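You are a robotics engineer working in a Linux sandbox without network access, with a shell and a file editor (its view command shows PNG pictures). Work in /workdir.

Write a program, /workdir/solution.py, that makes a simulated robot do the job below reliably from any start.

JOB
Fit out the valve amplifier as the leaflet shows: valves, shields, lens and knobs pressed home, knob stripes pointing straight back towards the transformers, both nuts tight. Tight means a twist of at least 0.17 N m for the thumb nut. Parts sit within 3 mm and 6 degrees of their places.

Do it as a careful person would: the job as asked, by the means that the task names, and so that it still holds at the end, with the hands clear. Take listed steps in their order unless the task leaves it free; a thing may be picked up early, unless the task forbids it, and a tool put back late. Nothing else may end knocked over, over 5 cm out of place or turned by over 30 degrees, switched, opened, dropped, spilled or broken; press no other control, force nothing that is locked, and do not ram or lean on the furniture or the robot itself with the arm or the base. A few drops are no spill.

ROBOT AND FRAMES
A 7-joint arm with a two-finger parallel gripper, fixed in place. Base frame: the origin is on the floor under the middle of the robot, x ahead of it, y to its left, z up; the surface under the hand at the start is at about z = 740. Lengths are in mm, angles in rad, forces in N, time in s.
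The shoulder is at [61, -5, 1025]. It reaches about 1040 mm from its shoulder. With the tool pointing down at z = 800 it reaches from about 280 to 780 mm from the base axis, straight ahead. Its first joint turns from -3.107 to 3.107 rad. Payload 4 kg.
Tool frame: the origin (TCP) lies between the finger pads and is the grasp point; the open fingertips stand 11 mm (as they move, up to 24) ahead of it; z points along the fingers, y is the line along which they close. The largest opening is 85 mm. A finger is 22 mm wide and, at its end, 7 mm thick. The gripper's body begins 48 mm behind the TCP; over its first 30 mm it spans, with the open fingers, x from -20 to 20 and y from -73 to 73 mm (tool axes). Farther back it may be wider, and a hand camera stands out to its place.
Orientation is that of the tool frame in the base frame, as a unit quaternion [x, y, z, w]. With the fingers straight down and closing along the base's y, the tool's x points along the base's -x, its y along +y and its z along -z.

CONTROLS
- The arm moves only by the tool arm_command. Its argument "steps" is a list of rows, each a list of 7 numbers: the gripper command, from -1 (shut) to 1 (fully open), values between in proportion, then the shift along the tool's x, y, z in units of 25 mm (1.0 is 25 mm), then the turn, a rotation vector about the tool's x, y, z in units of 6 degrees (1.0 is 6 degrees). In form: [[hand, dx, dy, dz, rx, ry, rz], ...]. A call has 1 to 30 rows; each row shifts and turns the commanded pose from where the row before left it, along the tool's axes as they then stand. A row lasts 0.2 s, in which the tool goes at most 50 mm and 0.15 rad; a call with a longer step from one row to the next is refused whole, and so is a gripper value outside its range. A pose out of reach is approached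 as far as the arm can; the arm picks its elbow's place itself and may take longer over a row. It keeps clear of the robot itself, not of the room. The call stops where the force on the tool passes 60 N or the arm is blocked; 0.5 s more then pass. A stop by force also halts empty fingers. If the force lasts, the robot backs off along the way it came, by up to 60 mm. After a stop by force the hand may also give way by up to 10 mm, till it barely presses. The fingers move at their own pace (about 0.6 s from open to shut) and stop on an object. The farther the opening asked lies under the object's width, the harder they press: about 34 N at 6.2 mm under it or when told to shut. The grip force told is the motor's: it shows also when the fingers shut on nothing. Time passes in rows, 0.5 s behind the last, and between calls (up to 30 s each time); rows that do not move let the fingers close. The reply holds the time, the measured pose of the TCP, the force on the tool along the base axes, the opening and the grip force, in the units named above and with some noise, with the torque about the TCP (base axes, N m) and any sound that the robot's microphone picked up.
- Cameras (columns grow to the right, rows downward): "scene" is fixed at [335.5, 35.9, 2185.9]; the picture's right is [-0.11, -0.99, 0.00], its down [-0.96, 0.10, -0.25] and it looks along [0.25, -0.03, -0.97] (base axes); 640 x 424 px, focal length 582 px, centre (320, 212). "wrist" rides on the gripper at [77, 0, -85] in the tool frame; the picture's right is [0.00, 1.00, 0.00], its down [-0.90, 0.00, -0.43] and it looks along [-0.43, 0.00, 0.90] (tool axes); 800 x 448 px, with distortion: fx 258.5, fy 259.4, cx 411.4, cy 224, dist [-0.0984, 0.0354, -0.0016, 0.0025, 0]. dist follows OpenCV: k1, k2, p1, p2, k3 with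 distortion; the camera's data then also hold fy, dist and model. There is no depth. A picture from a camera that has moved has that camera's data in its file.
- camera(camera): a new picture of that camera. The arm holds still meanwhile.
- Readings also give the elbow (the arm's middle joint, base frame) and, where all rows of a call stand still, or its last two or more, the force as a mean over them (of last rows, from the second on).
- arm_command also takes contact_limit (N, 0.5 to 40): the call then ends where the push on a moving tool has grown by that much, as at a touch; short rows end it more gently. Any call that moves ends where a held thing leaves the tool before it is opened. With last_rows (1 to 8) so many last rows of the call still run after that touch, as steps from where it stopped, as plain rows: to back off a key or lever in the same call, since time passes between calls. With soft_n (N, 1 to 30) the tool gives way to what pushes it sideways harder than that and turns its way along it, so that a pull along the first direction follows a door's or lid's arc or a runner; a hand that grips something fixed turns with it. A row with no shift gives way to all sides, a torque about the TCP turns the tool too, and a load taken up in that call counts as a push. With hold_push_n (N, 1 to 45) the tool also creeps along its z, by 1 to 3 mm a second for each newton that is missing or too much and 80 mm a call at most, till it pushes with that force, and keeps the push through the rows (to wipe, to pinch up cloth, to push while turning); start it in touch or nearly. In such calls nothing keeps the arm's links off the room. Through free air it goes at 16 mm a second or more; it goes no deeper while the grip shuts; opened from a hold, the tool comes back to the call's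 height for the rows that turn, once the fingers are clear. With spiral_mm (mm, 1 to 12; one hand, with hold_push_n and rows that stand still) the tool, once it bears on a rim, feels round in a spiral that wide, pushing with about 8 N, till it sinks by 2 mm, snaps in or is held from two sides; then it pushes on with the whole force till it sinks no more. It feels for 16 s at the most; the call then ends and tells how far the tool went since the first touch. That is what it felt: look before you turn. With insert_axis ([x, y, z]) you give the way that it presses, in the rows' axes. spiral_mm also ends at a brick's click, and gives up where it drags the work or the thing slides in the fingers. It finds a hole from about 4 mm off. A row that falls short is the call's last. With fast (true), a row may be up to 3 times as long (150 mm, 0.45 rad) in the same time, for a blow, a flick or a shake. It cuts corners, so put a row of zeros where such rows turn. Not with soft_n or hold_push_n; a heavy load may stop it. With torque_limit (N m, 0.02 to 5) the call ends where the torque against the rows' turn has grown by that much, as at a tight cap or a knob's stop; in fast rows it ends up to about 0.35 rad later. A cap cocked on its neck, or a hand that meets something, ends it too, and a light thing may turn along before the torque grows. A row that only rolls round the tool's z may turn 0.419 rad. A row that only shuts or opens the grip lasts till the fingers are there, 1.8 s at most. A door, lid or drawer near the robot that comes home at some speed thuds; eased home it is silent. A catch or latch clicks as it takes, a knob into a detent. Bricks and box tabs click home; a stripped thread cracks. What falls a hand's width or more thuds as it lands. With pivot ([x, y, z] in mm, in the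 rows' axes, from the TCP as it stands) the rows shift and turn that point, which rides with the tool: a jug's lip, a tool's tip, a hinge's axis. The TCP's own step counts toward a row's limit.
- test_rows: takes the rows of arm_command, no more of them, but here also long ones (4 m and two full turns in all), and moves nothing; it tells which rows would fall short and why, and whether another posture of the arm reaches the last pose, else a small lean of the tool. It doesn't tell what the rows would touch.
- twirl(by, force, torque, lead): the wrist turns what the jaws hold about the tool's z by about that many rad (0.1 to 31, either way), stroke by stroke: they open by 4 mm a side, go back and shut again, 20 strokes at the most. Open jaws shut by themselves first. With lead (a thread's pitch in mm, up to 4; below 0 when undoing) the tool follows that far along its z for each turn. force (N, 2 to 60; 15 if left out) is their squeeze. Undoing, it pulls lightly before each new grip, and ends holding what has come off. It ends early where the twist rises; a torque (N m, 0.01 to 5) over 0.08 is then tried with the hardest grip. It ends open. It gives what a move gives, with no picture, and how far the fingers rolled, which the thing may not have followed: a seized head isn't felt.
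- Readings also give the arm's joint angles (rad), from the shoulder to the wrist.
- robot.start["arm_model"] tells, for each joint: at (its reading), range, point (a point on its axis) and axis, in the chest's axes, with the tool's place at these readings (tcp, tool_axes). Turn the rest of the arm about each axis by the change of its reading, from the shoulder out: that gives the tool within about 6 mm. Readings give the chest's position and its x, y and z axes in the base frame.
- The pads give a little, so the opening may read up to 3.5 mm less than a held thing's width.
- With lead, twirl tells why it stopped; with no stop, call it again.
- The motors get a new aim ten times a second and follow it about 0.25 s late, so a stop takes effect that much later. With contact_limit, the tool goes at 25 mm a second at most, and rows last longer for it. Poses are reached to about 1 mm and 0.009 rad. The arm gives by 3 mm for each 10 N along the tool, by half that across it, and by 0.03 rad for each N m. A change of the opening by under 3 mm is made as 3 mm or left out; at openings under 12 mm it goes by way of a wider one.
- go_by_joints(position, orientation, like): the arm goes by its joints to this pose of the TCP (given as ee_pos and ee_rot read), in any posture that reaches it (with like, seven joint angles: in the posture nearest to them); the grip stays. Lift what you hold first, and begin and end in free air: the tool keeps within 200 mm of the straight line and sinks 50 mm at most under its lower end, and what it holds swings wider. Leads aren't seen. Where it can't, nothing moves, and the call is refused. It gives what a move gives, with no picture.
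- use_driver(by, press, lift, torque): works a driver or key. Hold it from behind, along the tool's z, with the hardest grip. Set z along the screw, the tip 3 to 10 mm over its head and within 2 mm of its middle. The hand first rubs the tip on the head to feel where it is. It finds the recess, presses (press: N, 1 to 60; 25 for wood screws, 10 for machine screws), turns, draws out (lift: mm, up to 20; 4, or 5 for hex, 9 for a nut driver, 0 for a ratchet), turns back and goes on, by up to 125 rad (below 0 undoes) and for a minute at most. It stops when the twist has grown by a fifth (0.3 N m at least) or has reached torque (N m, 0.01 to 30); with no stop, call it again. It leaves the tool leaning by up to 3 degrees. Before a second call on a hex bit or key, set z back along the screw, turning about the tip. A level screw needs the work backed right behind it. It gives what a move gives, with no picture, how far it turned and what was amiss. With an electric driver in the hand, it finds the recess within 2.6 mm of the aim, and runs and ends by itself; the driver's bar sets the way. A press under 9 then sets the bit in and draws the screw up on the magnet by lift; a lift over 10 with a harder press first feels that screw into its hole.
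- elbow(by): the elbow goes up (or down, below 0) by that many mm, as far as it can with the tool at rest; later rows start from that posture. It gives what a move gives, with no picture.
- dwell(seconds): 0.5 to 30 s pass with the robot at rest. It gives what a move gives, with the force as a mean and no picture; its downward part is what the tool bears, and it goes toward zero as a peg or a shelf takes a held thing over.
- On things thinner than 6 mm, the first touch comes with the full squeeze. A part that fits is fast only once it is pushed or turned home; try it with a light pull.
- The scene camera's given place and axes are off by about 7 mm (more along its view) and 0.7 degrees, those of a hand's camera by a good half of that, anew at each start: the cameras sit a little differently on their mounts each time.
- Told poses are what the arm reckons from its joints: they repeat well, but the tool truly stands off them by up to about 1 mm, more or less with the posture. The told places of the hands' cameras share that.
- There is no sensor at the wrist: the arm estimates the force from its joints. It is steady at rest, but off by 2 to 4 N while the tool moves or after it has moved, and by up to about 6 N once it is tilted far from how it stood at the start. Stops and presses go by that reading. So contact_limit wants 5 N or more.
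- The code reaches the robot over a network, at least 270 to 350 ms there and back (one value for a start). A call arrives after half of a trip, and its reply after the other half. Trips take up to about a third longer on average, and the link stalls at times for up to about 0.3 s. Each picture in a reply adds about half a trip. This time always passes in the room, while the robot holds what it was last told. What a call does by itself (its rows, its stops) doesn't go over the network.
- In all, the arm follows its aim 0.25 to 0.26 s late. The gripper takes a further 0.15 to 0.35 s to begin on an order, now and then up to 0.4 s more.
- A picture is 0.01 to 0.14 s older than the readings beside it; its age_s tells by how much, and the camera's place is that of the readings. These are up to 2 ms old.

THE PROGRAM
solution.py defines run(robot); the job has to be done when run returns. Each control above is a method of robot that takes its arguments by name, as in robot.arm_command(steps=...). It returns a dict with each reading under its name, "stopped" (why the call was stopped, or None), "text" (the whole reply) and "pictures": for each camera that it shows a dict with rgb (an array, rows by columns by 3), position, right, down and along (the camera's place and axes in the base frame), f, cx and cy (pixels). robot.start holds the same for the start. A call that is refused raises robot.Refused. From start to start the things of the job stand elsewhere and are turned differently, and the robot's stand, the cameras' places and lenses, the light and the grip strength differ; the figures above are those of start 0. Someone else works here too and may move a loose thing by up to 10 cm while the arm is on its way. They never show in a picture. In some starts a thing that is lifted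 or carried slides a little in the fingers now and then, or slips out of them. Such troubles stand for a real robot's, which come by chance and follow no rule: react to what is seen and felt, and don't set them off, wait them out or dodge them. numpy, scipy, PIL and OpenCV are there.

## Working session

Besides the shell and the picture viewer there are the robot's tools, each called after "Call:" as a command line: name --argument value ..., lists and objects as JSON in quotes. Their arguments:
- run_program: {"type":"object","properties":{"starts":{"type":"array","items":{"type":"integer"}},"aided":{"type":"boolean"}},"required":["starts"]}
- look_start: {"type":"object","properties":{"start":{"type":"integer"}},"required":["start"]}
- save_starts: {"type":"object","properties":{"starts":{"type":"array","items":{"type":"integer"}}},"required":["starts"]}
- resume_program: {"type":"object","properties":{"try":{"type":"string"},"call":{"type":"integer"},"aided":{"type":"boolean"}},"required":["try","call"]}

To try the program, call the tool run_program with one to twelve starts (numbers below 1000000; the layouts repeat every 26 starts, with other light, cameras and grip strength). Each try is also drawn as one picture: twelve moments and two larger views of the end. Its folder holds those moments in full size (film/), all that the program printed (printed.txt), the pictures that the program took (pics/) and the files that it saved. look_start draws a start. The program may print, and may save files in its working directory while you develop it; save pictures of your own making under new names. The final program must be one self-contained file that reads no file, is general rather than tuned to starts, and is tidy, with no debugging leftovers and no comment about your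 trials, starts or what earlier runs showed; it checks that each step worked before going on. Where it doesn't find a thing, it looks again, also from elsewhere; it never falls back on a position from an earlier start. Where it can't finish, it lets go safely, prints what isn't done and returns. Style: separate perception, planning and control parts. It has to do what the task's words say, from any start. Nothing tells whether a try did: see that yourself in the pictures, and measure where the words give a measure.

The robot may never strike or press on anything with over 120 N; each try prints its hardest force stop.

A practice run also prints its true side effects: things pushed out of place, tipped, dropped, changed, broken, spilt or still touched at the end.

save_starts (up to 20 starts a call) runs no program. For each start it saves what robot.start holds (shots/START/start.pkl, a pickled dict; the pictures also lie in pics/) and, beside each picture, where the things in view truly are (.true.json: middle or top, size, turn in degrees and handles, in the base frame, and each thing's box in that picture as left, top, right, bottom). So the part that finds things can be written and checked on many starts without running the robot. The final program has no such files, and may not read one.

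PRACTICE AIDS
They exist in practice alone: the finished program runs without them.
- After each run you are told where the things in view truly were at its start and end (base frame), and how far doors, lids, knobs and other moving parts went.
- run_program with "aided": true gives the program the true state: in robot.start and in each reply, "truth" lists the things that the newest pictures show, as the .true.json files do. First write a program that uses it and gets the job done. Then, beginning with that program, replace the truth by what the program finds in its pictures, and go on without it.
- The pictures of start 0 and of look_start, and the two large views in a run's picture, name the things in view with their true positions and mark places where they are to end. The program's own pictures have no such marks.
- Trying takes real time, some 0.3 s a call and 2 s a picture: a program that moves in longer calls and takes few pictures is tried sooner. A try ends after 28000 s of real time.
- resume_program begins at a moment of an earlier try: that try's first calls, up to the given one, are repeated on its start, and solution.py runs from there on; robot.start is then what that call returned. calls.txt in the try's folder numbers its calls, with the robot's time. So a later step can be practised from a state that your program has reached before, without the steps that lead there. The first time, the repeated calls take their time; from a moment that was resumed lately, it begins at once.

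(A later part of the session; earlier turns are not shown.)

```bash
cd /workdir && cat src/c2_plan.py src/c3_planner.py
```

```text
# ---- Room for the hand ----

TRAVEL_Z = 1000.0       # the TCP's height on the way between things
EASY_REACH = 712.0      # from the shoulder to the wrist, with some bend left in the elbow
LIFT = 30.0             # a hold is entered and left in a straight line over at least this far


@functools.cache
def hand_points(opening):
    """Points on the fingertips, and on the rest of the hand."""
    pieces = finger_pieces(opening)
    return (both_sides(np.vstack([loft_points(piece, 3.7) for piece in pieces[:2]])).astype(np.float32),
            np.vstack([both_sides(loft_points(piece, 10)) for piece in pieces[2:]]
                      + [loft_points(piece, 13) for piece in HAND_PIECES + WRIST_PIECES]).astype(np.float32))


@functools.cache
def pad_corners(opening):
    return both_sides(loft_points(finger_pieces(opening)[0]))


def stays_over(room, poses, points, margin, gap):
    """For each pose, whether these points stay a gap over all that is within a margin."""
    R, p = np.array([pose.R for pose in poses], np.float32), np.array([pose.p for pose in poses], np.float32)
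    points = points @ R.reshape(-1, 3, 3).transpose(0, 2, 1) + p.reshape(-1, 1, 3)
    return np.all(points[..., 2] >= room.at(points, margin) + gap, axis=1)


def hand_is_clear(room, poses, opening, roomy=False):
    tips, rest = hand_points(round(opening))
    clear = stays_over(room, poses, tips, 5 if roomy else 2, 1.4)
    clear[clear] = stays_over(room, list(itertools.compress(poses, clear)), rest, *((14, 9) if roomy else (8, 4)))
    return clear


def way_out(tool):
    """The steepest way up along which the pads slide off what they held."""
    return unit(Z - tool.R[2, 1] * tool.R[:, 1])


def between(a, b, share):
    rotation = Rotation.from_matrix(b.R @ a.R.T).as_rotvec()
    return a.turned(rotation * share, a.p).shifted((b.p - a.p) * share)


# ---- Ways to hold a part ----

PAD_SPOTS = [(0, 4.5), (0, 8), (0, 13), (0, 19), (-7, 4.5), (7, 4.5)]      # across a pad, and back from its tip


@dataclass(eq=False)
class Hold:
    """Where the tool takes hold of a part or lets it go."""

    tool: Pose
    cost: float = 0.0
    opening: float = 0.0
    posture: np.ndarray = None
    way: list = None        # the poses that lead from it up to the travelling height

    def shifted(self, by):
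        return replace(self, tool=self.tool.shifted(by), way=[pose.shifted(by) for pose in self.way])


def spine_of(part):
    return part.pose.R[:, 0] if part.kind is GUARD else part.pose.axis


def grip_frames(part):
    """Orientations of the tool whose fingers close across a part."""
    spine = spine_of(part)
    level = unit(np.cross(Z, spine)) if abs(spine[2]) < 0.99 else part.pose.R[:, 1]
    for line in turn(spine, degrees_range(84, 7)) @ level:
        down = unit(line * line[2] - Z)
        for side, pitch in itertools.product((1, -1), degrees_range(67.5, 7.5) if abs(line[2]) < 0.6 else ()):
            ahead = math.cos(pitch) * down + math.sin(pitch) * np.cross(line, down)
            yield np.column_stack([np.cross(side * line, ahead), side * line, ahead])


def pressing_cost(part, R, p):
    """The added cost of tool poses for pressing a part home; inf where the fingers would be in the way."""
    slant = angle_between(R[:, 2], -part.pose.axis)
    lowest = (p - part.pose.p) @ part.pose.axis + (pad_corners(part.kind.width) @ R.T @ part.pose.axis).min()
    return np.where((lowest > part.kind.sunk + 1.5) & (slant < 1.25), 1.2 * slant ** 2, math.inf)


def grip_options(part, frames, to_fit):
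    """Holds that have a part well between the pads, whatever may stand in their way, the best first."""
    kind, spine, holds = part.kind, spine_of(part), []
    middle = part.pose.p + max(TABLE_Z + 6 - part.pose.p[2], 0) * Z      # a thin part on the table is taken by its top
    stretch = np.arange(kind.hold[0], kind.hold[1] + 0.1)
    tip, body = fingertip(kind.width), part.pose(surface(kind, 8.0)[0])
    pad = pad_corners(kind.width + 8) + Z * (tip - fingertip(kind.width + 8))
    spots = np.array([(x, 0, tip - depth) for x, depth in PAD_SPOTS])
    for R in frames:
        p = (middle + np.outer(kind.anchors, spine)[:, None] - spots @ R.T).reshape(-1, 3)
        up = way_out(Pose(R, p))
        p += np.outer(np.maximum(TABLE_Z + 2 - p[:, 2] - (pad @ R[2]).min(), 0) / up[2], up)
        x, _, z = np.moveaxis((middle + np.outer(stretch, spine) - p[:, None]) @ R, -1, 0)
        inside = np.minimum(PAD_WIDTH / 2 - np.abs(x), PAD_LENGTH / 2 - np.abs(z - tip + PAD_LENGTH / 2))
        length, firm = np.count_nonzero(inside > 0, axis=1), inside.max(axis=1)
        lever = np.abs((inside > 0) @ stretch) / np.maximum(length, 1) / (0.8 * np.ptp(stretch) + 10)
        costs = (25 / np.maximum(length, 1) + 5 / np.maximum(firm, 0.1) + lever + 12 * R[2, 1] ** 2
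                 + 0.5 * angle_between(R[:, 2], -Z) ** 2 + 0.8 * angle_between(R @ CAMERA_ON_HAND.axis, -Z) ** 2
                 + (pressing_cost(part, R, p) if to_fit else 0))
        x, _, z = np.moveaxis((body - p[:, None]) @ R, -1, 0)
        good = (length >= 7) & (firm >= 2.5) & (costs < math.inf) & ~np.any((np.abs(x) < 34) & (z < -42), axis=1)
        distinct = {tuple(np.round(p[i] / 3)): i for i in np.argsort(-costs) if good[i]}
        holds += [Hold(Pose(R, p[i]), costs[i]) for i in distinct.values()]
    return sorted(holds, key=lambda hold: hold.cost)


@dataclass
class Transfer:
    """A plan to take a part and to let it go elsewhere."""

    grip: Hold
    release: Hold
    load: Part              # the part in the tool frame

    @property
    def cost(self):
        return self.grip.cost + self.release.cost


@dataclass
class Shove:
    """A plan to move a part over the table with the fingertips, from behind it or pressing on its top."""

    start: Hold
    end: Hold
    on_top: bool
    outcome: Pose


def gaps_round(part, shifts, points):
    """For each shift of a part, how far these points lie from it, seen from above."""
    half = GUARD_HALF_LENGTH - 15 if part.kind is GUARD else max(part.kind.top - part.kind.radius, 0)
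    spine = spine_of(part)[:2]
    offsets = points[:, :2] - (part.pose.p + shifts)[:, None, :2]
    along = np.clip(offsets @ spine, -half, half)
    return np.linalg.norm(offsets - along[..., None] * spine, axis=-1) - part.kind.radius


def lowest_spot(points):
    return points[points[:, 2] < points[:, 2].min() + 0.5].mean(axis=0)


@functools.cache
def shoving_frames():
    """Orientations of the tool for shoving, each with a cost for its lean."""
    leans = [(0.0, 0.0, roll) for roll in degrees_range(172.5, 15)]
    leans += itertools.product(degrees_range(172.5, 15), np.radians([15, 30, 45, 60]), degrees_range(157.5, 45) + 0.39)
    return [(turn(Z, yaw) @ turn(Y, math.pi - lean) @ turn(Z, roll), lean ** 2 + 0.3 * abs(math.sin(2 * roll)) * lean)
            for yaw, lean, roll in leans]


class Planner:
    """Chooses holds and ways for the hand."""

    def __init__(self, kin):
        self.kin = kin
        self.mishaps = []       # poses of the tool at which a hold went wrong

    def pulled_in(self, pose):
        """A pose moved towards the robot as far as is needed for easy reach."""
        wrist = pose.p - self.kin.hand * pose.axis - self.kin.shoulder
        excess = np.linalg.norm(wrist[:2]) - math.sqrt(EASY_REACH ** 2 - wrist[2] ** 2)
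        return pose.shifted(-unit(wrist * [1, 1, 0]) * max(excess, 0))

    def ill_fame(self, tool):
        """The added cost of a hold that is much like some that went wrong."""
        return 1.5 * sum(np.linalg.norm(tool.p - pose.p) < 25 and np.trace(tool.R.T @ pose.R) > 2.9
                         for pose in self.mishaps)

    def in_reach(self, holds, rise):
        """The holds from which the tool can rise so far, with a cost for working near the end of the reach."""
        p, z = (np.reshape(v, (-1, 3)) for v in ([h.tool.p for h in holds], [h.tool.axis for h in holds]))
        stretch = np.array([self.kin.stretch(p + up * Z, z) for up in (0, rise)])
        return [replace(hold, cost=hold.cost + max(most - 700, 0) / 25 + self.ill_fame(hold.tool))
                for hold, least, most in zip(holds, stretch.min(axis=0), stretch.max(axis=0))
                if least > 300 and most < self.kin.reach - 1]

    def forearm_is_clear(self, room, postures):
        joints = self.kin.forward(postures)[2]
        points = joints[:, 5, None] + np.linspace(0, 1, 8)[:, None] * (joints[:, 3] - joints[:, 5])[:, None]
        return bool(np.all(points[..., 2] - 55 > room.at(points, 40)))

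    def usable(self, holds, width, room, near, spares=(14, 10, 6)):
        """The holds that have room for the hand, with their openings, postures and full costs, the best first."""
        found = []
        holds = list(itertools.compress(holds, hand_is_clear(room, [hold.tool for hold in holds], width)))
        for spare, roomy, cost in zip(spares, (True, False, False), (0, 0.6, 1.5)):
            clear = np.all([hand_is_clear(room, [hold.tool.shifted(way_out(hold.tool) * back) for hold in holds],
                                          width + spare, roomy) for back in (0, 12)], axis=0)
            for hold in itertools.compress(holds, clear):
                posture, effort = self.kin.posture(hold.tool, near)
                if posture is not None:
                    found.append(Hold(hold.tool, hold.cost + cost + effort, width + spare, posture))
            holds = list(itertools.compress(holds, ~clear))
        return sorted(found, key=lambda hold: hold.cost)

    def add_way(self, hold, room, rise, load=None):
        """Finds the way from a hold up to the travelling height; False if something is in it."""
        low = hold.tool.shifted(way_out(hold.tool) * rise)
        highest = [up for up in np.arange(0, TRAVEL_Z - low.p[2], 10)
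                   if up == 0 or self.kin.stretch(low.p + up * Z, low.axis) < EASY_REACH + 10][-1]
        straight = self.pulled_in(low.shifted((TRAVEL_Z - low.p[2]) * Z))
        backed = [self.pulled_in(straight.shifted(-back * unit(low.axis * [1, 1, 0]))) for back in (60, 120)]
        knees = [low.shifted(up * Z) for up in (highest, min(highest, 60), 0)]
        for knee, top in itertools.product(knees, [straight] + backed):
            poses = [between(a, b, share) for a, b in ((low, knee), (knee, top)) for share in np.linspace(0, 1, 14)]
            if (hand_is_clear(room, poses, hold.opening).all() and hand_is_clear(room, [top], FULL_OPENING, True)[0]
                    and (not load or stays_over(room, poses[15:], load.pose(surface(load.kind, 4.0)[0]), 2, 1).all())
                    and self.kin.posture(top)[0] is not None):
                hold.way = [low, knee, top]
                return self.forearm_is_clear(room, hold.posture)
        return False

    def grips(self, part, room, near, to_fit=False, like=None):
        """Usable holds of a part, roughly from the best on; with like, only those turned much like that pose."""
        frames = [R for R in grip_frames(part) if like is None or np.trace(R.T @ like.R) > 2.94]
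        options = sorted(self.in_reach(grip_options(part, frames, to_fit), LIFT), key=lambda hold: hold.cost)
        for first in range(0, len(options), 150):
            yield from self.usable(options[first:first + 150], part.kind.width, room, near)

    def releases(self, load, targets, room, rise, near):
        """Usable holds that have a load at one of the target poses, the best first."""
        holds = [Hold(target @ load.pose.inverse()) for target in targets]
        return self.usable(self.in_reach(holds, rise), load.kind.width, room, near)

    def transfer(self, grips, targets, room, rise, breadth):
        """The cheapest transfer by one of the (hold, part) pairs to a pose that targets gives for its load, or None."""
        plans = []
        for count, (grip, part) in enumerate(grips):
            best = min((plan.cost for plan in plans), default=math.inf)
            if count > 40 * breadth or len(plans) > 3 * breadth or (count > 10 and grip.cost > best):
                break
            load = Part(part.kind, grip.tool.inverse() @ part.pose)
            releases = self.releases(load, targets(load), room, rise, grip.posture)
            if releases and self.add_way(grip, room, LIFT, load):
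                plans += [Transfer(grip, release, load) for release in releases[:3]]
        plans.sort(key=lambda plan: plan.cost)
        return next((plan for plan in plans if self.add_way(plan.release, room, rise, plan.load)), None)

    def fitting(self, bench, part, place, near, like=None):
        """A transfer of a part straight to its place, or None."""
        room = bench.room(without=[part, bench.fitted.get((SMALL, place))])
        seats = [bench.seat(part.kind, place, yaw) for yaw in part.kind.yaws]
        grips = ((grip, part) for grip in self.grips(part, room, near, True, like))
        return self.transfer(grips, lambda _: seats, room, part.kind.rise, 40)

    def screwing(self, bench, place, near):
        """The most upright hold from which the wrist can screw a nut down its stud, or None."""
        room, nut = bench.room(without=[bench.fitted.get((NUT, place))]), bench.seat(NUT, place).p
        outward = heading(bearing(nut - self.kin.shoulder))
        for lean in np.radians(np.arange(0, 20, 1.0)):
            z = outward * math.sin(lean) - Z * math.cos(lean)
            tip = nut + z * (NUT.top - 2 - 23 * math.sin(lean))
            frames = axes_from(z, outward) @ turn(Z, degrees_range(150, 30))
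            holds = [Hold(Pose(R, tip - z * fingertip(NUT.width))) for R in frames]
            for hold in self.usable(self.in_reach(holds, 6), NUT.width, room, near, spares=(14, 14)):
                if self.add_way(hold, room, 16):
                    return hold
        return None

    def free_spots(self, bench, room, count):
        """Spots in easy reach with the most bare table round them."""
        points = room.grid(TABLE_Z, 10.0)
        bare = (room.at(points, 8) < TABLE_Z + 1) & bench.on_table(points, 10)
        space = cv2.distanceTransform(bare.astype(np.uint8), cv2.DIST_L2, 5) * 10
        distance = np.linalg.norm((points - self.kin.shoulder)[..., :2], axis=-1)
        merit = (np.minimum(space, 110) - 0.3 * np.abs(distance - 480)
                 - 0.02 * np.linalg.norm(points - bench.amp.p, axis=-1))
        for _ in range(count):
            spot = points.reshape(-1, 3)[merit.argmax()]
            merit[np.linalg.norm(points - spot, axis=-1) < 120] = -np.inf
            yield spot

    def laying_down(self, load, spots, room, slope=0.0):
        """Poses in which a load may be laid down at these spots, with the fingers just clear of the table.

        A lying part has its top towards the robot, raised by a slope.
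        """
        kind, poses = load.kind, []
        body, pads = surface(kind, 2.0)[0], load.pose.inverse()(pad_corners(kind.width))
        spin = Pose(turn(Y, -slope) @ turn(Z, -bearing(load.pose.R[2])) if kind.lying else np.eye(3), np.zeros(3))
        for spot, offset in itertools.product(spots, degrees_range(90 if kind.lying else 165, 30)):
            pose = resting_pose(kind, *spot[:2], bearing(self.kin.shoulder - spot) + offset) @ spin
            lowest = pose(body)[:, 2].min()
            gap = np.clip(lowest - pose(pads)[:, 2].min() + 2.5, 1, 10)
            if room.at(pose(body), 8).max() < TABLE_Z + 1:
                poses.append(pose.shifted(Z * (TABLE_Z + gap - lowest)))
        return poses

    def putting_down(self, bench, load, near):
        """Holds that lay a load on a free spot, as flat as the grip allows."""
        room = bench.room()
        spots = list(self.free_spots(bench, room, 4))
        for slope in np.radians([0, 15, 30, 45, 60]):
            releases = self.releases(load, self.laying_down(load, spots, room, slope), room, LIFT, near)
            yield from itertools.islice((hold for hold in releases if self.add_way(hold, room, LIFT, load)), 3)

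    def gathering_grips(self, part, room, full_room, near, like):
        """Wide holds, askew to a part or off its middle, that bring it into line as the fingers shut.

        Each comes with the part as it then lies.
        """
        sideways = unit(np.cross(Z, spine_of(part) if part.kind.long else part.pose.p - self.kin.shoulder))
        moves = [(skew, 0) for skew in (12, 24, 36, 45)] * part.kind.long
        moves += itertools.product((0, 12, -12) if part.kind.long else (0,), (10, 20))
        for sign, (skew, offset) in itertools.product((1, -1), moves):
            pose = part.pose.turned(Z * math.radians(sign * skew), part.pose.p).shifted(sign * offset * sideways)
            moved, points = Part(part.kind, pose), pose(surface(part.kind, 4.0)[0])
            if np.any(room.at(points) > points[:, 2] + 3):
                continue
            for grip in itertools.islice(self.grips(moved, room, near, like=like), 100):
                tools = [grip.tool.shifted(way_out(grip.tool) * back) for back in (0, 12)]
                opening = next((opening for opening in np.arange(grip.opening, FULL_OPENING - 5, 4)
                                if hand_is_clear(full_room, tools, opening).all()), None)
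                if opening and hand_is_clear(room, tools, opening + 5).all():
                    yield replace(grip, opening=opening + 5, cost=grip.cost + abs(skew) / 14 + offset / 8), moved

    def fetching(self, bench, part, near, like=None):
        """A transfer of a part to where it is easy to take, or None."""
        room = bench.room(without=[part])
        spots = list(self.free_spots(bench, room, 2))

        def plan(grips):
            return self.transfer(grips, lambda load: self.laying_down(load, spots, room), room, LIFT, 10)

        plans = [plan((grip, part) for grip in self.grips(part, room, near, like=like))]
        if not plans[0] or plans[0].grip.cost > 7:
            grips = self.gathering_grips(part, room, bench.room(), near, like)
            plans.append(plan(sorted(grips, key=lambda grip: grip[0].cost)))
        return min(filter(None, plans), key=lambda plan: plan.cost, default=None)

    def useful_shifts(self, bench, part, room):
        """Shifts over the table that leave a part easier to take, as (gain, direction, length, on top)."""
        grid = plane_grid(Pose(np.eye(3), part.pose.p), 300, 300, 4.0).reshape(-1, 3)
        heights = np.where(bench.on_table(grid), room.at(grid) - TABLE_Z, 40)
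        points, wanted = grid[heights > 3], 22 + 0.6 * heights[heights > 3].clip(0, 120)
        for offset in degrees_range(180, 15)[1:]:
            direction, lengths = heading(bearing(spine_of(part)) + offset), np.arange(0, 151, 5.0)
            shifts = np.outer(lengths, direction)
            gaps = gaps_round(part, shifts, points)
            far = np.linalg.norm((part.pose.p + shifts - self.kin.shoulder)[:, :2], axis=1)
            trouble = (np.maximum(wanted - gaps, 0).max(axis=1, initial=0) / 25
                       + np.maximum(30 - gaps.min(axis=1, initial=30), 0) / 25 + np.maximum(far - 650, 0) / 70)
            free = np.logical_and.accumulate(np.all(gaps > np.minimum(gaps[0], 3) - 3, axis=1))
            gains = np.where(free, trouble[0] - trouble - lengths / 300, 0)
            askew = abs(math.sin(2 * offset)) if part.kind.lying else 0
            for on_top, most in ((False, 150), (False, 50), (True, 15 if abs(math.sin(offset)) > 0.3 else 40)):
                best = gains[lengths <= most].argmax()
                if gains[best] > 0.1 and (part.kind.lying or not on_top):
                    yield gains[best] * (1 - 0.6 * askew) * (0.6 if on_top else 1), direction, lengths[best], on_top

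    def holds_on_top(self, part, opening):
        """Holds with the shut fingers, or with one of the open ones, on top of a lying part."""
        pad, holds = loft_points(finger_pieces(opening)[0]), []
        pads = [pad, pad * [1, -1, 1]] if opening else [both_sides(pad)]
        for (R, cost), corners, along in itertools.product(shoving_frames(), pads, (0, -0.4, 0.4)):
            top = part.pose([0, 0, along * part.kind.top]) + part.kind.width / 2 * Z
            holds.append(Hold(Pose(R, top - lowest_spot(corners @ R.T)), cost + 2 * abs(along)))
        return self.in_reach(holds, LIFT)

    def holds_behind(self, part, direction, full_room):
        """Holds with the shut fingers low over the table, close behind a part."""
        holds, behind = [], []
        for R, cost in shoving_frames():
            height = TABLE_Z + (0.5 * part.kind.radius if part.kind.lying else 3)
            height -= lowest_spot(pad_corners(0.0) @ R.T)[2]
            nose = R[:, 2] * min((part.pose.p[2] - height) / R[2, 2], fingertip(0))
            holds.append(Hold(Pose(R, part.pose.p - nose).at_height(height), cost))
        holds = self.in_reach(holds, 0)
        for back in part.kind.radius + np.arange(10, 70, 4):
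            tools = [hold.tool.shifted(-direction * back) for hold in holds]
            clear = hand_is_clear(full_room, tools, 0)
            behind += [Hold(tool.shifted(-2 * direction), hold.cost + back / 50)
                       for hold, tool in itertools.compress(zip(holds, tools), clear)]
            holds = list(itertools.compress(holds, ~clear))
        return self.in_reach(behind, LIFT)

    def shoving(self, bench, part, near):
        """A shove that leaves a part easier to take, or None."""
        room, full_room = bench.room(without=[part]), bench.room()

        @functools.cache
        def starts_on_top():
            return [hold for opening in (0, 80)
                    for hold in self.usable(self.holds_on_top(part, opening), opening, room, near, (0, 0))[:40]]

        for _, direction, length, on_top in sorted(self.useful_shifts(bench, part, room), key=lambda way: -way[0]):
            starts = (starts_on_top() if on_top else
                      self.usable(self.holds_behind(part, direction, full_room), 0, full_room, near, (0, 0))[:40])
            for start in starts:
                free = stays_over(full_room, [start.tool.shifted(direction * run) for run in range(50)],
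                                  hand_points(0)[0], 0, 0)
                run = direction * (1.7 * length + 8 if on_top else length + free.argmin())
                path = [start.tool.shifted(run * share) for share in np.linspace(0, 1, 12)]
                end = Hold(path[-1], 0.0, start.opening, self.kin.posture(path[-1], start.posture)[0])
                if ((on_top or not free.all()) and end.posture is not None
                        and hand_is_clear(room, path, start.opening).all()
                        and self.add_way(start, full_room, LIFT) and self.add_way(end, room, LIFT)):
                    return Shove(start, end, on_top, part.pose.shifted(direction * length))
        return None

    def poses_along(self, start, goal, count):
        """The tool's poses as the joints turn evenly from one posture to another."""
        p, R, _, _ = self.kin.forward(np.linspace(start, goal, count))
        return list(map(Pose, R, p))

    def swing_is_clear(self, start, goal, room, opening, load):
        """True if the arm keeps well away from everything on its way from one posture to another."""
        poses = self.poses_along(start, goal, 25)[1:-1]
        clouds = [*hand_points(round(opening))] + ([load.pose(surface(load.kind, 4.0)[0])] if load else [])
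        return (all(stays_over(room, poses, points, 14, 9).all() for points in clouds)
                and self.forearm_is_clear(room, np.linspace(start, goal, 25)[1:-1]))

    def route(self, start, goal, room, opening, load):
        """Postures to swing through from one posture to another, each swing fairly straight; or None."""
        lean_back, bend = np.eye(7)[1], np.eye(7)[3]
        for back, folded in ((0, 0), (0.15, 0), (0.2, 0.3), (0.35, 0.3), (0.45, 0.6)):
            detour = folded * bend - back * lean_back
            stops = [start, *(np.linspace(start, goal, 7)[[1, 5]] + detour if back else []), goal]
            if all(self.swing_is_clear(a, b, room, opening, load) for a, b in itertools.pairwise(stops)):
                return [q for a, b in itertools.pairwise(stops) for q in self.straight_swings(a, b)]
        return None

    def straight_swings(self, start, goal):
        p = np.array([pose.p for pose in self.poses_along(start, goal, 9)])
        if np.linalg.norm(p - np.linspace(p[0], p[-1], 9), axis=1).max() < 110 and p[:, 2].min() > p[::8, 2].min() - 30:
            return [goal]
        middle = (start + goal) / 2
        return self.straight_swings(start, middle) + self.straight_swings(middle, goal)
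```

```bash
cd /workdir && cat src/c4_looks.py src/d_control.py
```

```text
# ---- Where to look from ----


def camera_pose(eye, look, up):
    """The tool's pose that has the hand camera at eye; up is where the top of its picture points."""
    return Pose(axes_from(look, np.cross(look, up)), eye) @ CAMERA_ON_HAND.inverse()


def look_outward(angle, radius, height, tilt):
    outward = heading(angle)
    return camera_pose(outward * radius + height * Z, outward * tilt - Z, outward)


def overview_poses():
    """Poses from which to look for the amplifier, the likeliest first."""
    return [look_outward(math.radians(angle), 520, 1200, tilt)
            for tilt in (0.09, 0.3) for angle in (-15, 25, -55, 65, -95, 105)]


def overview_of(point):
    """A pose that shows a spot from high up, clear of the fingers."""
    outward = heading(bearing(point))
    eye = outward * np.clip(np.linalg.norm(point[:2]) - 60, 450, 600) + 1200 * Z
    return camera_pose(eye, point - 110 * outward - eye, outward)


def calibration_poses(amp, spin):
    """Poses that show the deck from all round."""
    outward = heading(bearing(amp.p))
    for roll, tilt in ((-100, 25), (-50, 10), (50, 10), (120, 20)):
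        up, look = turn(Z, math.radians(roll) + spin) @ outward, unit(outward * math.tan(math.radians(tilt)) - Z)
        pose = camera_pose(amp.p - outward * 20 - up * 50 - look * 265, look, up)
        yield pose.shifted(max(950 - pose.p[2], 0) * Z)


def survey_poses(amp, spin):
    """Poses that show the whole table round the amplifier."""
    rings = ((430, -0.05, (-36, 0, 36)), (570, 0, (45, 15, -15, -45)),
             (min(720, np.linalg.norm(amp.p[:2]) + 130), 0.2, (-42, -21, 0, 21, 42)))
    return [look_outward(bearing(amp.p) + math.radians(angle) + spin, radius, 1080, tilt)
            for radius, tilt, angles in rings for angle in angles]


def poses_over(point):
    """Poses that show a spot on the table from above, from three sides."""
    for side, back in ((0, 0), (-0.17, 60), (0.17, 60)):
        eye = heading(bearing(point) + side) * np.clip(np.linalg.norm(point[:2]) - back, 430, 760) + 1080 * Z
        yield camera_pose(eye, point - eye, heading(bearing(point)))


def stand_off(hold, height):
    """The way from the travelling height down to where the tool is this far over a hold, and the rest of it."""
    way = [hold.tool, *hold.way]
    i = next(i for i, pose in enumerate(way) if pose.p[2] > hold.tool.p[2] + height)
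    stop = between(way[i - 1], way[i], (hold.tool.p[2] + height - way[i - 1].p[2]) / (way[i].p[2] - way[i - 1].p[2]))
    return way[:i - 1:-1] + [stop]


def probing_lines(tool):
    """A pose of the tool over a hole, and then others ever farther round it.

    The pads centre a part between them, so the poses spread less that way.
    """
    across = unit(tool.R[:, 1] * [1, 1, 0])
    spots = [(1.8 * (i + j % 2 / 2), 1.4 * j) for i in range(-4, 5) for j in range(-2, 3)]
    spots.sort(key=lambda spot: math.hypot(spot[0], 1.7 * spot[1]))
    return [tool.shifted(x * np.cross(across, Z) + y * across) for x, y in spots[:7] + spots[:27]]


# ======================================================================================
# Control
# ======================================================================================


class Arm:
    """Sends moves to the robot and keeps its latest readings."""

    def __init__(self, robot):
        self.robot = robot
        self.opening = FULL_OPENING
        self.sounds = ""
        self.note(robot.start)

    def note(self, reply):
        """Keeps a reply's readings; False if its call was stopped."""
        self.pose = Pose(Rotation.from_quat(reply["ee_rot"]).as_matrix(), reply["ee_pos"])
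        self.joints = np.array(reply["joint angles"])
        self.gap, self.force = reply["finger_gap"], np.array(reply["wrist_force"])
        self.text = reply.get("text", "")
        self.sounds += "".join(line for line in self.text.splitlines() if line.startswith("heard"))
        return not reply.get("stopped")

    def row(self, shift=(0, 0, 0), rotation=(0, 0, 0)):
        return [self.opening / FULL_OPENING * 2 - 1, *(float(v) / 25 for v in shift),
                *(math.degrees(v) / 6 for v in rotation)]

    def rows(self, start, goal, step):
        rotation = Rotation.from_matrix(start.R.T @ goal.R).as_rotvec()
        shift = goal.p - start.p
        count = math.ceil(max(np.linalg.norm(shift) / step, np.linalg.norm(rotation) / 0.12, 1))
        frames = start.R @ Rotation.from_rotvec(np.outer(np.arange(count) / count, rotation)).as_matrix()
        return [self.row(R.T @ shift / count, rotation / count) for R in frames]

    def run_rows(self, rows, **options):
        return all(self.note(self.robot.arm_command(steps=rows[first:first + 30], **options))
                   for first in range(0, len(rows), 30))

    def follow(self, poses, step=25.0, **options):
        """Moves in straight lines through some poses; False if the move was stopped."""
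        legs = itertools.pairwise([self.pose, *poses])
        return self.run_rows([row for start, goal in legs for row in self.rows(start, goal, step)], **options)

    def settle(self, goal):
        """Takes out what is left between the tool and a pose that it has all but reached."""
        if np.linalg.norm(goal.p - self.pose.p) > 0.5 or np.trace(goal.R.T @ self.pose.R) < 3 - 0.005 ** 2:
            self.follow([goal], 10.0)

    def feel_to(self, goal, limit=8.0):
        """Moves slowly to a pose; False if the tool touched something first."""
        return self.follow([goal], 4.0, contact_limit=limit)

    def swing(self, way, posture):
        """Goes by the joints to the last of some poses, or through them all if that is refused; False if stopped."""
        try:
            return self.note(self.robot.go_by_joints(position=way[-1].p.tolist(), like=posture.tolist(),
                                                     orientation=Rotation.from_matrix(way[-1].R).as_quat().tolist()))
        except self.robot.Refused:
            self.say("  refused", self.joints.round(1), posture.round(1))
            return self.follow(way)

    def set_opening(self, opening):
        if opening != self.opening:
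            self.opening = float(opening)
            self.run_rows([self.row()])

    def holds(self, kind):
        return kind.width - 4.5 < self.gap < kind.width + 2.5

    def press_down(self, line, unloaded, least, most, floor=0.0):
        """Pushes the held part down a line, harder as it yields, and then eases off; True if it snapped home.

        The arm bends under a push, so each short step also steers the tool back to the line.
        """
        aim, touch, self.sounds = self.pose, self.pose.p[2], ""
        for _ in range(16):
            step = line.at_height(self.pose.p[2] - 3)
            aim = aim @ self.pose.inverse() @ step
            if not self.follow([step]):
                return "snap" in self.sounds
            enough = min(least + 8 * (touch - self.pose.p[2]), most)
            if "snap" in self.sounds or self.force[2] - unloaded > enough or self.pose.p[2] < floor:
                break
        self.say("   push", round(self.force[2] - unloaded), round(touch - self.pose.p[2], 1))
        self.run_rows(self.rows(aim, self.pose, 25.0))
        return "snap" in self.sounds

    def spiral_in(self, width, force):
        """Feels round on a rim for the hole, and presses the held part in; True if it snapped home."""
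        self.sounds = ""
        self.run_rows([self.row()] * 2, hold_push_n=force, spiral_mm=width, insert_axis=(-Z @ self.pose.R).tolist())
        return "snap" in self.sounds

    def twist(self, angle, about):
        """Turns the held part about the upright through a point."""
        pivot = self.pose.inverse()(about).tolist()
        self.run_rows([self.row(rotation=Z @ self.pose.R * angle / 4)] * 4, pivot=pivot)

    def drag(self, by, force=5.0):
        """Moves level while pressing down."""
        self.follow([self.pose.shifted(by)], 4.0, hold_push_n=force, insert_axis=(-Z @ self.pose.R).tolist())

    def screw_down(self, angle, torque, pitch):
        """Turns a nut clockwise by about this angle, and ends open; True if the twist rose to the torque."""
        self.note(self.robot.twirl(by=angle, force=15, torque=torque, lead=pitch))
        self.opening = self.gap
        return "rose to the torque" in self.text

    def picture(self):
        return self.robot.camera(camera="wrist")["pictures"]["wrist"]
```

```bash
cd /workdir && cat src/e_job.py
```

```text
# ======================================================================================
# The job
# ======================================================================================

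ATTEMPTS = 9                # for each place
TIGHT, THREAD_PITCH = 0.25, 1.0
LIGHT_PUSH, TRIAL_PUSH, FULL_PUSH = 8.0, 12.0, 36.0


class Unfinished(Exception):
    """The job cannot go on."""


class Job:
    def __init__(self, robot):
        self.arm = Arm(robot)
        self.planner = Planner(Kinematics(robot.start))
        self.correction = np.zeros(6)
        self.bench = None
        self.load = None            # the held part, in the tool frame
        self.fetched = set()

    def say(self, *words):
        print(*words)

    # ---- Getting about and looking ----

    def room(self):
        return self.bench.room() if self.bench else HeightMap(np.zeros(3))

    def travel(self, pose, near=None):
        """Swings through free air to a pose; False if there is no way."""
        kin, arm, room = self.planner.kin, self.arm, self.room()
        goal, _ = kin.posture(pose, *((arm.joints, 1.0) if near is None else (near, 5.0)))
        if goal is None or not hand_is_clear(room, [pose], arm.gap, roomy=True)[0]:
            return False
        if np.linalg.norm(pose.p - arm.pose.p) < 60 and np.abs(goal - arm.joints).max() < 0.3:
            return arm.follow([pose])
        route = self.planner.route(arm.joints, goal, room, arm.gap, self.load)
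        if not route:
            self.say("  no route", arm.joints.round(1), goal.round(1))
        for posture in route or ():
            way = self.planner.poses_along(arm.joints, posture, 12)[1:]
            way[-1] = pose if posture is goal else way[-1]
            if not arm.swing(way, posture):
                return False
        return bool(route) and np.linalg.norm(pose.p - arm.pose.p) < 8

    def go_over(self, hold):
        return self.travel(hold.way[-1], hold.posture)

    def shoot(self):
        return View(self.arm.picture(), self.arm.gap, self.correction)

    def look_from(self, poses):
        self.arm.set_opening(FULL_OPENING)
        return [self.shoot() for pose in poses if self.travel(self.planner.pulled_in(pose))]

    def sight_amplifier(self, pose):
        """The amplifier's rough pose, or None, and the view of it; a doubtful match gets a second look."""
        score, rough, views = 0.0, None, self.look_from([pose])
        if views:
            score, rough = find_amplifier(views[0])
        if 0.45 < score < 0.65 and 300 < np.linalg.norm(rough.p[:2]) < 950:
            views = self.look_from([overview_of(rough.p)]) or views
            score, rough = find_amplifier(views[0])
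        return rough if score > 0.56 else None, views

    def find_bench(self):
        """Finds the amplifier and what stands round it, and learns how the camera is mounted."""
        for attempt, pose in enumerate(overview_poses()):
            rough, views = self.sight_amplifier(pose)
            if not rough:
                continue
            views += self.look_from([*calibration_poses(rough, 0.3 * attempt), *survey_poses(rough, 0.03 * attempt)])
            amp, correction = calibrate(views, rough) or (None, None)
            leaflet = amp and find_leaflet(views, amp)
            if leaflet:
                self.correction = correction
                self.bench = Bench(amp, leaflet, find_rack(views, amp.p))
                self.note_parts(views, amp.p, 640)
                self.bench.strangers = map_strangers(views, self.bench)
                return
        raise Unfinished("the amplifier and its leaflet were not found")

    def note_parts(self, views, centre, half):
        """Looks anew for the loose parts round a centre."""
        bench = self.bench
        bench.loose = [part for part in bench.loose if np.abs(part.pose.p - centre)[:2].max() > half - 60]
        bench.loose += find_parts(views, bench, bench.missing(), centre, half)
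        bench.guard_rest = bench.guard_rest or next((part.pose for part in bench.loose if part.kind is GUARD), None)

    def look_round(self, point):
        self.note_parts(self.look_from(poses_over(point)), point, 200)

    def search(self, attempt):
        views = self.look_from(survey_poses(self.bench.amp, 0.13 * (attempt % 3 - 1)))
        self.note_parts(views, self.bench.amp.p, 640)

    # ---- Taking a part ----

    def back_out(self, hold):
        """Goes from where the tool is, at or near a hold, up the hold's way."""
        low = self.arm.pose.shifted(way_out(hold.tool) * max(hold.way[0].p[2] - self.arm.pose.p[2], 0))
        self.arm.follow([low], 10.0)
        self.arm.follow([pose for pose in hold.way[1:] if pose.p[2] > low.p[2] or pose is hold.way[-1]])

    def look_closely(self, part, hold):
        """Goes most of the way to a hold and notes where the part lies; False if it is not about where it was."""
        arm = self.arm
        arm.set_opening(FULL_OPENING)
        if not self.go_over(hold):
            self.planner.mishaps.append(hold.tool)
            return False
        views, way = [self.shoot()], stand_off(hold, 65)
        if not hand_is_clear(self.room(), way, FULL_OPENING, roomy=True).all():
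            arm.set_opening(hold.opening)
        arm.follow(way[1:])
        seen = examine_again(part, views + [self.shoot()], self.bench)
        moved = np.linalg.norm(seen.pose.p - part.pose.p)
        self.say(f"  seen {seen.score:.2f} moved {moved:.1f} {math.degrees(angle_between(seen.pose.axis, part.pose.axis)):.0f}")
        if seen.score > LIKELY and moved < 12:
            part.pose, part.score = seen.pose, seen.score
            return True
        self.back_out(hold)
        self.look_round(part.pose.p)
        return False

    def enter(self, hold):
        """Goes from over a hold into it; False if something is in the way."""
        arm = self.arm
        arm.set_opening(hold.opening)
        arm.follow([pose for pose in hold.way[1:2] if pose.p[2] < arm.pose.p[2]] + hold.way[:1], 12.0)
        arm.settle(hold.way[0])
        return arm.feel_to(hold.tool)

    def take(self, part, plan, replan):
        """Picks a part up; gives the plan as fitted to a close look, or None."""
        if not self.look_closely(part, plan.grip):
            return None
        arm, rough, plan = self.arm, plan, replan(plan.grip.tool)
        if not plan or plan.cost > rough.cost + 2.5:
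            self.say("  plan lost")
            self.planner.mishaps.append(rough.grip.tool)
            self.back_out(rough.grip)
            return None
        if self.enter(plan.grip):
            tool = arm.pose
            arm.set_opening(0)
            self.say(f"  gap {arm.gap - part.kind.width:.1f} off", (tool.p - plan.grip.tool.p).round(1))
            if arm.holds(part.kind):
                self.shoot()
                self.bench.loose.remove(part)
                self.load = plan.load
            else:
                arm.set_opening(plan.grip.opening)
        else:
            self.say("  touched", (arm.pose.p - plan.grip.tool.p).round(1))
        if not self.load:
            self.planner.mishaps.append(plan.grip.tool)
        self.back_out(plan.grip)
        if self.still_holding():
            self.shoot()
            return plan
        self.look_round(part.pose.p)
        return None

    def still_holding(self):
        if self.load and not self.arm.holds(self.load.kind):
            self.say("  lost", self.arm.gap, self.arm.pose.p.round())
            self.load = None
        return self.load is not None

    # ---- Moving a part to where it is easier to take ----

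    def lay_down(self, release):
        """Lays the held part on the table."""
        arm = self.arm
        if self.go_over(release) and self.still_holding():
            self.shoot()
            arm.follow(release.way[1::-1])
            if self.still_holding():
                arm.feel_to(release.tool.shifted(-2 * Z), 5)
                self.say("  laid", (arm.pose.p - release.tool.p).round(1))
                part = Part(self.load.kind, release.tool.shifted(-Z) @ self.load.pose)
                self.load = None
                arm.set_opening(release.opening)
                self.bench.loose.append(part)
                self.fetched.add(part)
            self.back_out(release)

    def fetch(self, part, plan):
        plan = self.take(part, plan, lambda like: self.planner.fetching(self.bench, part, self.arm.joints, like))
        if plan:
            self.lay_down(plan.release)
            if plan.grip.opening > part.kind.width + 15:
                self.look_round((plan.release.tool @ plan.load.pose).p)

    def shove(self, part, plan):
        arm, before = self.arm, part.pose.p
        if not self.look_closely(part, plan.start):
            return
        start, end = (plan.start.shifted(part.pose.p - before), plan.end.shifted(part.pose.p - before))
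        if plan.on_top:
            self.enter(replace(start, tool=start.tool.shifted(-5 * Z)))
            arm.drag(end.tool.p - start.tool.p)
        elif self.enter(start):
            arm.feel_to(end.tool, 12)
        self.say("  shoved", (arm.pose.p - end.tool.p).round(1))
        self.back_out(end.shifted((arm.pose.p - end.tool.p) * [1, 1, 0]))
        self.look_round((before + plan.outcome.p) / 2)

    # ---- Fitting a part ----

    def soundings(self, kind, release):
        """Sets the held part down at its place and then round it.

        Yields the tool's line, the force read in free air, and how far over its seat the part stands.
        """
        arm, seat = self.arm, release.p[2]
        hover, arm.sounds = seat + kind.engage + 5, ""
        for line in probing_lines(release):
            arm.follow([arm.pose.at_height(hover), line.at_height(hover)])
            arm.settle(line.at_height(hover))
            unloaded = arm.force[2]
            arm.feel_to(line.at_height(seat - 8), 6)
            self.say("  touch", (arm.pose.p - release.p).round(1))
            if not self.still_holding():
                return
            hover = max(hover, arm.pose.p[2] + 4)
            yield line, unloaded, arm.pose.p[2] - seat

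    def press_home(self, kind, release):
        """Finds the hole or the shaft under the held part and presses it home; True if it snapped."""
        arm, lowest, presses = self.arm, math.inf, 0
        spirals = [4, 6, 8] if kind.rubs else []
        for line, unloaded, short in self.soundings(kind, release):
            if short < lowest - 0.5 or short < 5:
                lowest, presses = min(short, lowest), presses + 1
                snapped = arm.press_down(line, unloaded, FULL_PUSH if short < 5 else TRIAL_PUSH, FULL_PUSH)
                self.say("  press", (arm.pose.p - release.p).round(1), snapped)
                if snapped or presses > 5:
                    return snapped
            if spirals and arm.pose.p[2] > release.p[2] + 6:
                snapped = arm.spiral_in(spirals.pop(0), 28)
                self.say("  spiral", (arm.pose.p - release.p).round(1), snapped)
                if snapped:
                    return True
        return False

    def set_on_studs(self, kind, release):
        """Lowers the held guard or nut over the studs; True if it went down over them."""
        highest = -math.inf
        for line, unloaded, short in self.soundings(kind, release):
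            if short < highest - 0.5 or highest == -math.inf:
                self.arm.press_down(line, unloaded, LIGHT_PUSH, LIGHT_PUSH)
                short = self.arm.pose.p[2] - release.p[2]
                self.say("  press", (self.arm.pose.p - release.p).round(1), False)
            highest = max(highest, short)
            if short < (4 if kind is GUARD else max(7.5, highest - 3)):
                return True
        return False

    def stripe_error(self, place):
        """How far the stripe of the knob in the fingers is turned from straight back, or None if it is not seen."""
        seat = self.bench.seat(KNOB, place, KNOB.yaws[0])
        seen = stripe_pose(Pose(seat.R, self.arm.pose(self.load.pose.p)), self.shoot(), 60)
        self.say("  stripe", seen and round(math.degrees(wrap(bearing(seen.R[:, 0]) - bearing(seat.R[:, 0]))), 1))
        return seen and wrap(bearing(seen.R[:, 0]) - bearing(seat.R[:, 0]))

    def fit_knob(self, place, release):
        """Slips the held knob on its shaft, turns its stripe straight back and presses it home; True if it snapped."""
        arm, shaft, on_shaft, spirals = self.arm, self.bench.seat(KNOB, place).p, release.p[2] + 6, [4, 6, 8]
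        error = self.stripe_error(place)
        for line, unloaded, _ in self.soundings(KNOB, release.turned(-Z * error, shaft)) if error is not None else ():
            if arm.pose.p[2] > on_shaft:
                arm.press_down(line, unloaded, LIGHT_PUSH, LIGHT_PUSH, floor=on_shaft)
                self.say("  press", (arm.pose.p - release.p).round(1), False)
            if arm.pose.p[2] > on_shaft and spirals:
                arm.spiral_in(spirals.pop(0), LIGHT_PUSH)
                self.say("  spiral", (arm.pose.p - release.p).round(1), "snap" in arm.sounds)
            if arm.pose.p[2] <= on_shaft:
                break
        else:
            return False
        for _ in range(4):
            error = self.stripe_error(place)
            if abs(error or 0) < math.radians(1.7):
                break
            arm.twist(-error, shaft)
        snapped = "snap" in arm.sounds or arm.press_down(arm.pose, unloaded, FULL_PUSH, FULL_PUSH)
        self.say("  press", (arm.pose.p - release.p).round(1), snapped)
        self.stripe_error(place)
        return snapped

    def tighten(self, place):
        """Screws down a nut that sits on its stud."""
        arm, confirmed = self.arm, 0
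        hold = self.planner.screwing(self.bench, place, arm.joints)
        if not hold or not self.go_over(hold) or not self.enter(hold):
            raise Unfinished("a nut on its stud could not be taken hold of")
        for _ in range(25):
            confirmed = confirmed + 1 if arm.screw_down(6, TIGHT, THREAD_PITCH) else 0
            self.say("  twirl", (arm.pose.p - hold.tool.p).round(1), confirmed, arm.text.split("fingers rolled")[-1].split())
            if arm.gap < NUT.width + 6:
                arm.set_opening(hold.opening)
            rolled = axes_from(hold.tool.axis, arm.pose.R[:, 0])
            if confirmed == 2:
                break
            arm.settle(Pose(rolled, hold.tool.p))
        self.back_out(replace(hold, way=[Pose(rolled, pose.p) for pose in hold.way]))
        if confirmed < 2:
            raise Unfinished("a nut did not get tight")

    def install(self, part, place, plan):
        arm, kind = self.arm, part.kind
        plan = self.take(part, plan, lambda like: self.planner.fitting(self.bench, part, place, arm.joints, like))
        if not plan or not self.go_over(plan.release) or not self.still_holding():
            return
        release = plan.release
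        self.shoot()
        arm.follow(release.way[1::-1])
        self.shoot()
        if kind in (GUARD, NUT):
            home = self.set_on_studs(kind, release.tool)
        else:
            home = self.fit_knob(place, release.tool) if kind is KNOB else self.press_home(kind, release.tool)
        if home:
            self.bench.fitted[kind, place] = Part(kind, release.tool @ plan.load.pose)
            self.load = None
            arm.set_opening(release.opening)
        else:
            self.planner.mishaps.append(release.tool)
        self.back_out(release)
        self.shoot()
        if home and kind is NUT:
            self.tighten(place)

    def put_away_load(self):
        """Lays the held part, if there is one, on a free spot."""
        for release in self.planner.putting_down(self.bench, self.load, self.arm.joints) if self.load else ():
            spot = release.tool.p
            self.lay_down(release)
            if not self.load:
                return self.look_round(spot)
        if self.load:
            raise Unfinished("there is no room to lay a part down")

    def next_move(self, kind, place):
        """Brings a place one step nearer to being filled; False if no part for it can be had."""
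        planner, bench, near = self.planner, self.bench, self.arm.joints
        parts = sorted((part for part in bench.loose if part.kind is kind),
                       key=lambda part: (part not in self.fetched, np.linalg.norm(part.pose.p - planner.kin.shoulder)))
        last_resorts = []
        for part in parts:
            direct = planner.fitting(bench, part, place, near)
            if direct and (direct.cost < 8 or part in self.fetched):
                self.say(f"{kind.name} {place} fit {part.pose.p[:2].round()} {direct.cost:.1f}")
                self.install(part, place, direct)
                return True
            fetch = None if part in self.fetched else planner.fetching(bench, part, near)
            if fetch and fetch.grip.cost < 10:
                self.say(f"{kind.name} fetch {part.pose.p[:2].round()} {fetch.cost:.1f}")
                self.fetch(part, fetch)
                return True
            last_resorts += [(self.install, part, place, direct), (self.fetch, part, fetch)]
        for part in parts:
            shove = planner.shoving(bench, part, near)
            if shove:
                self.say(f"{kind.name} shove {part.pose.p[:2].round()} {(shove.outcome.p - part.pose.p).round()} {shove.on_top}")
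                self.shove(part, shove)
                return True
        for action, *arguments in last_resorts:
            if arguments[-1]:
                action(*arguments)
                return True
        return False

    def fill(self, kind, place):
        for attempt in range(ATTEMPTS):
            if not self.next_move(kind, place):
                self.say(f"{kind.name} search")
                self.search(attempt)
            self.put_away_load()
            if (kind, place) in self.bench.fitted:
                return
        raise Unfinished(f"a {kind.name} could not be fitted")

    def run(self):
        self.find_bench()
        for kind in LEAFLET_ORDER:
            for place in sorted(kind.places, key=lambda place: -np.linalg.norm(self.bench.seat(kind, place).p[:2])):
                self.fill(kind, place)


def run(robot):
    job = Job(robot)
    try:
        job.run()
    except Unfinished as reason:
        print("Not done:", reason)
```

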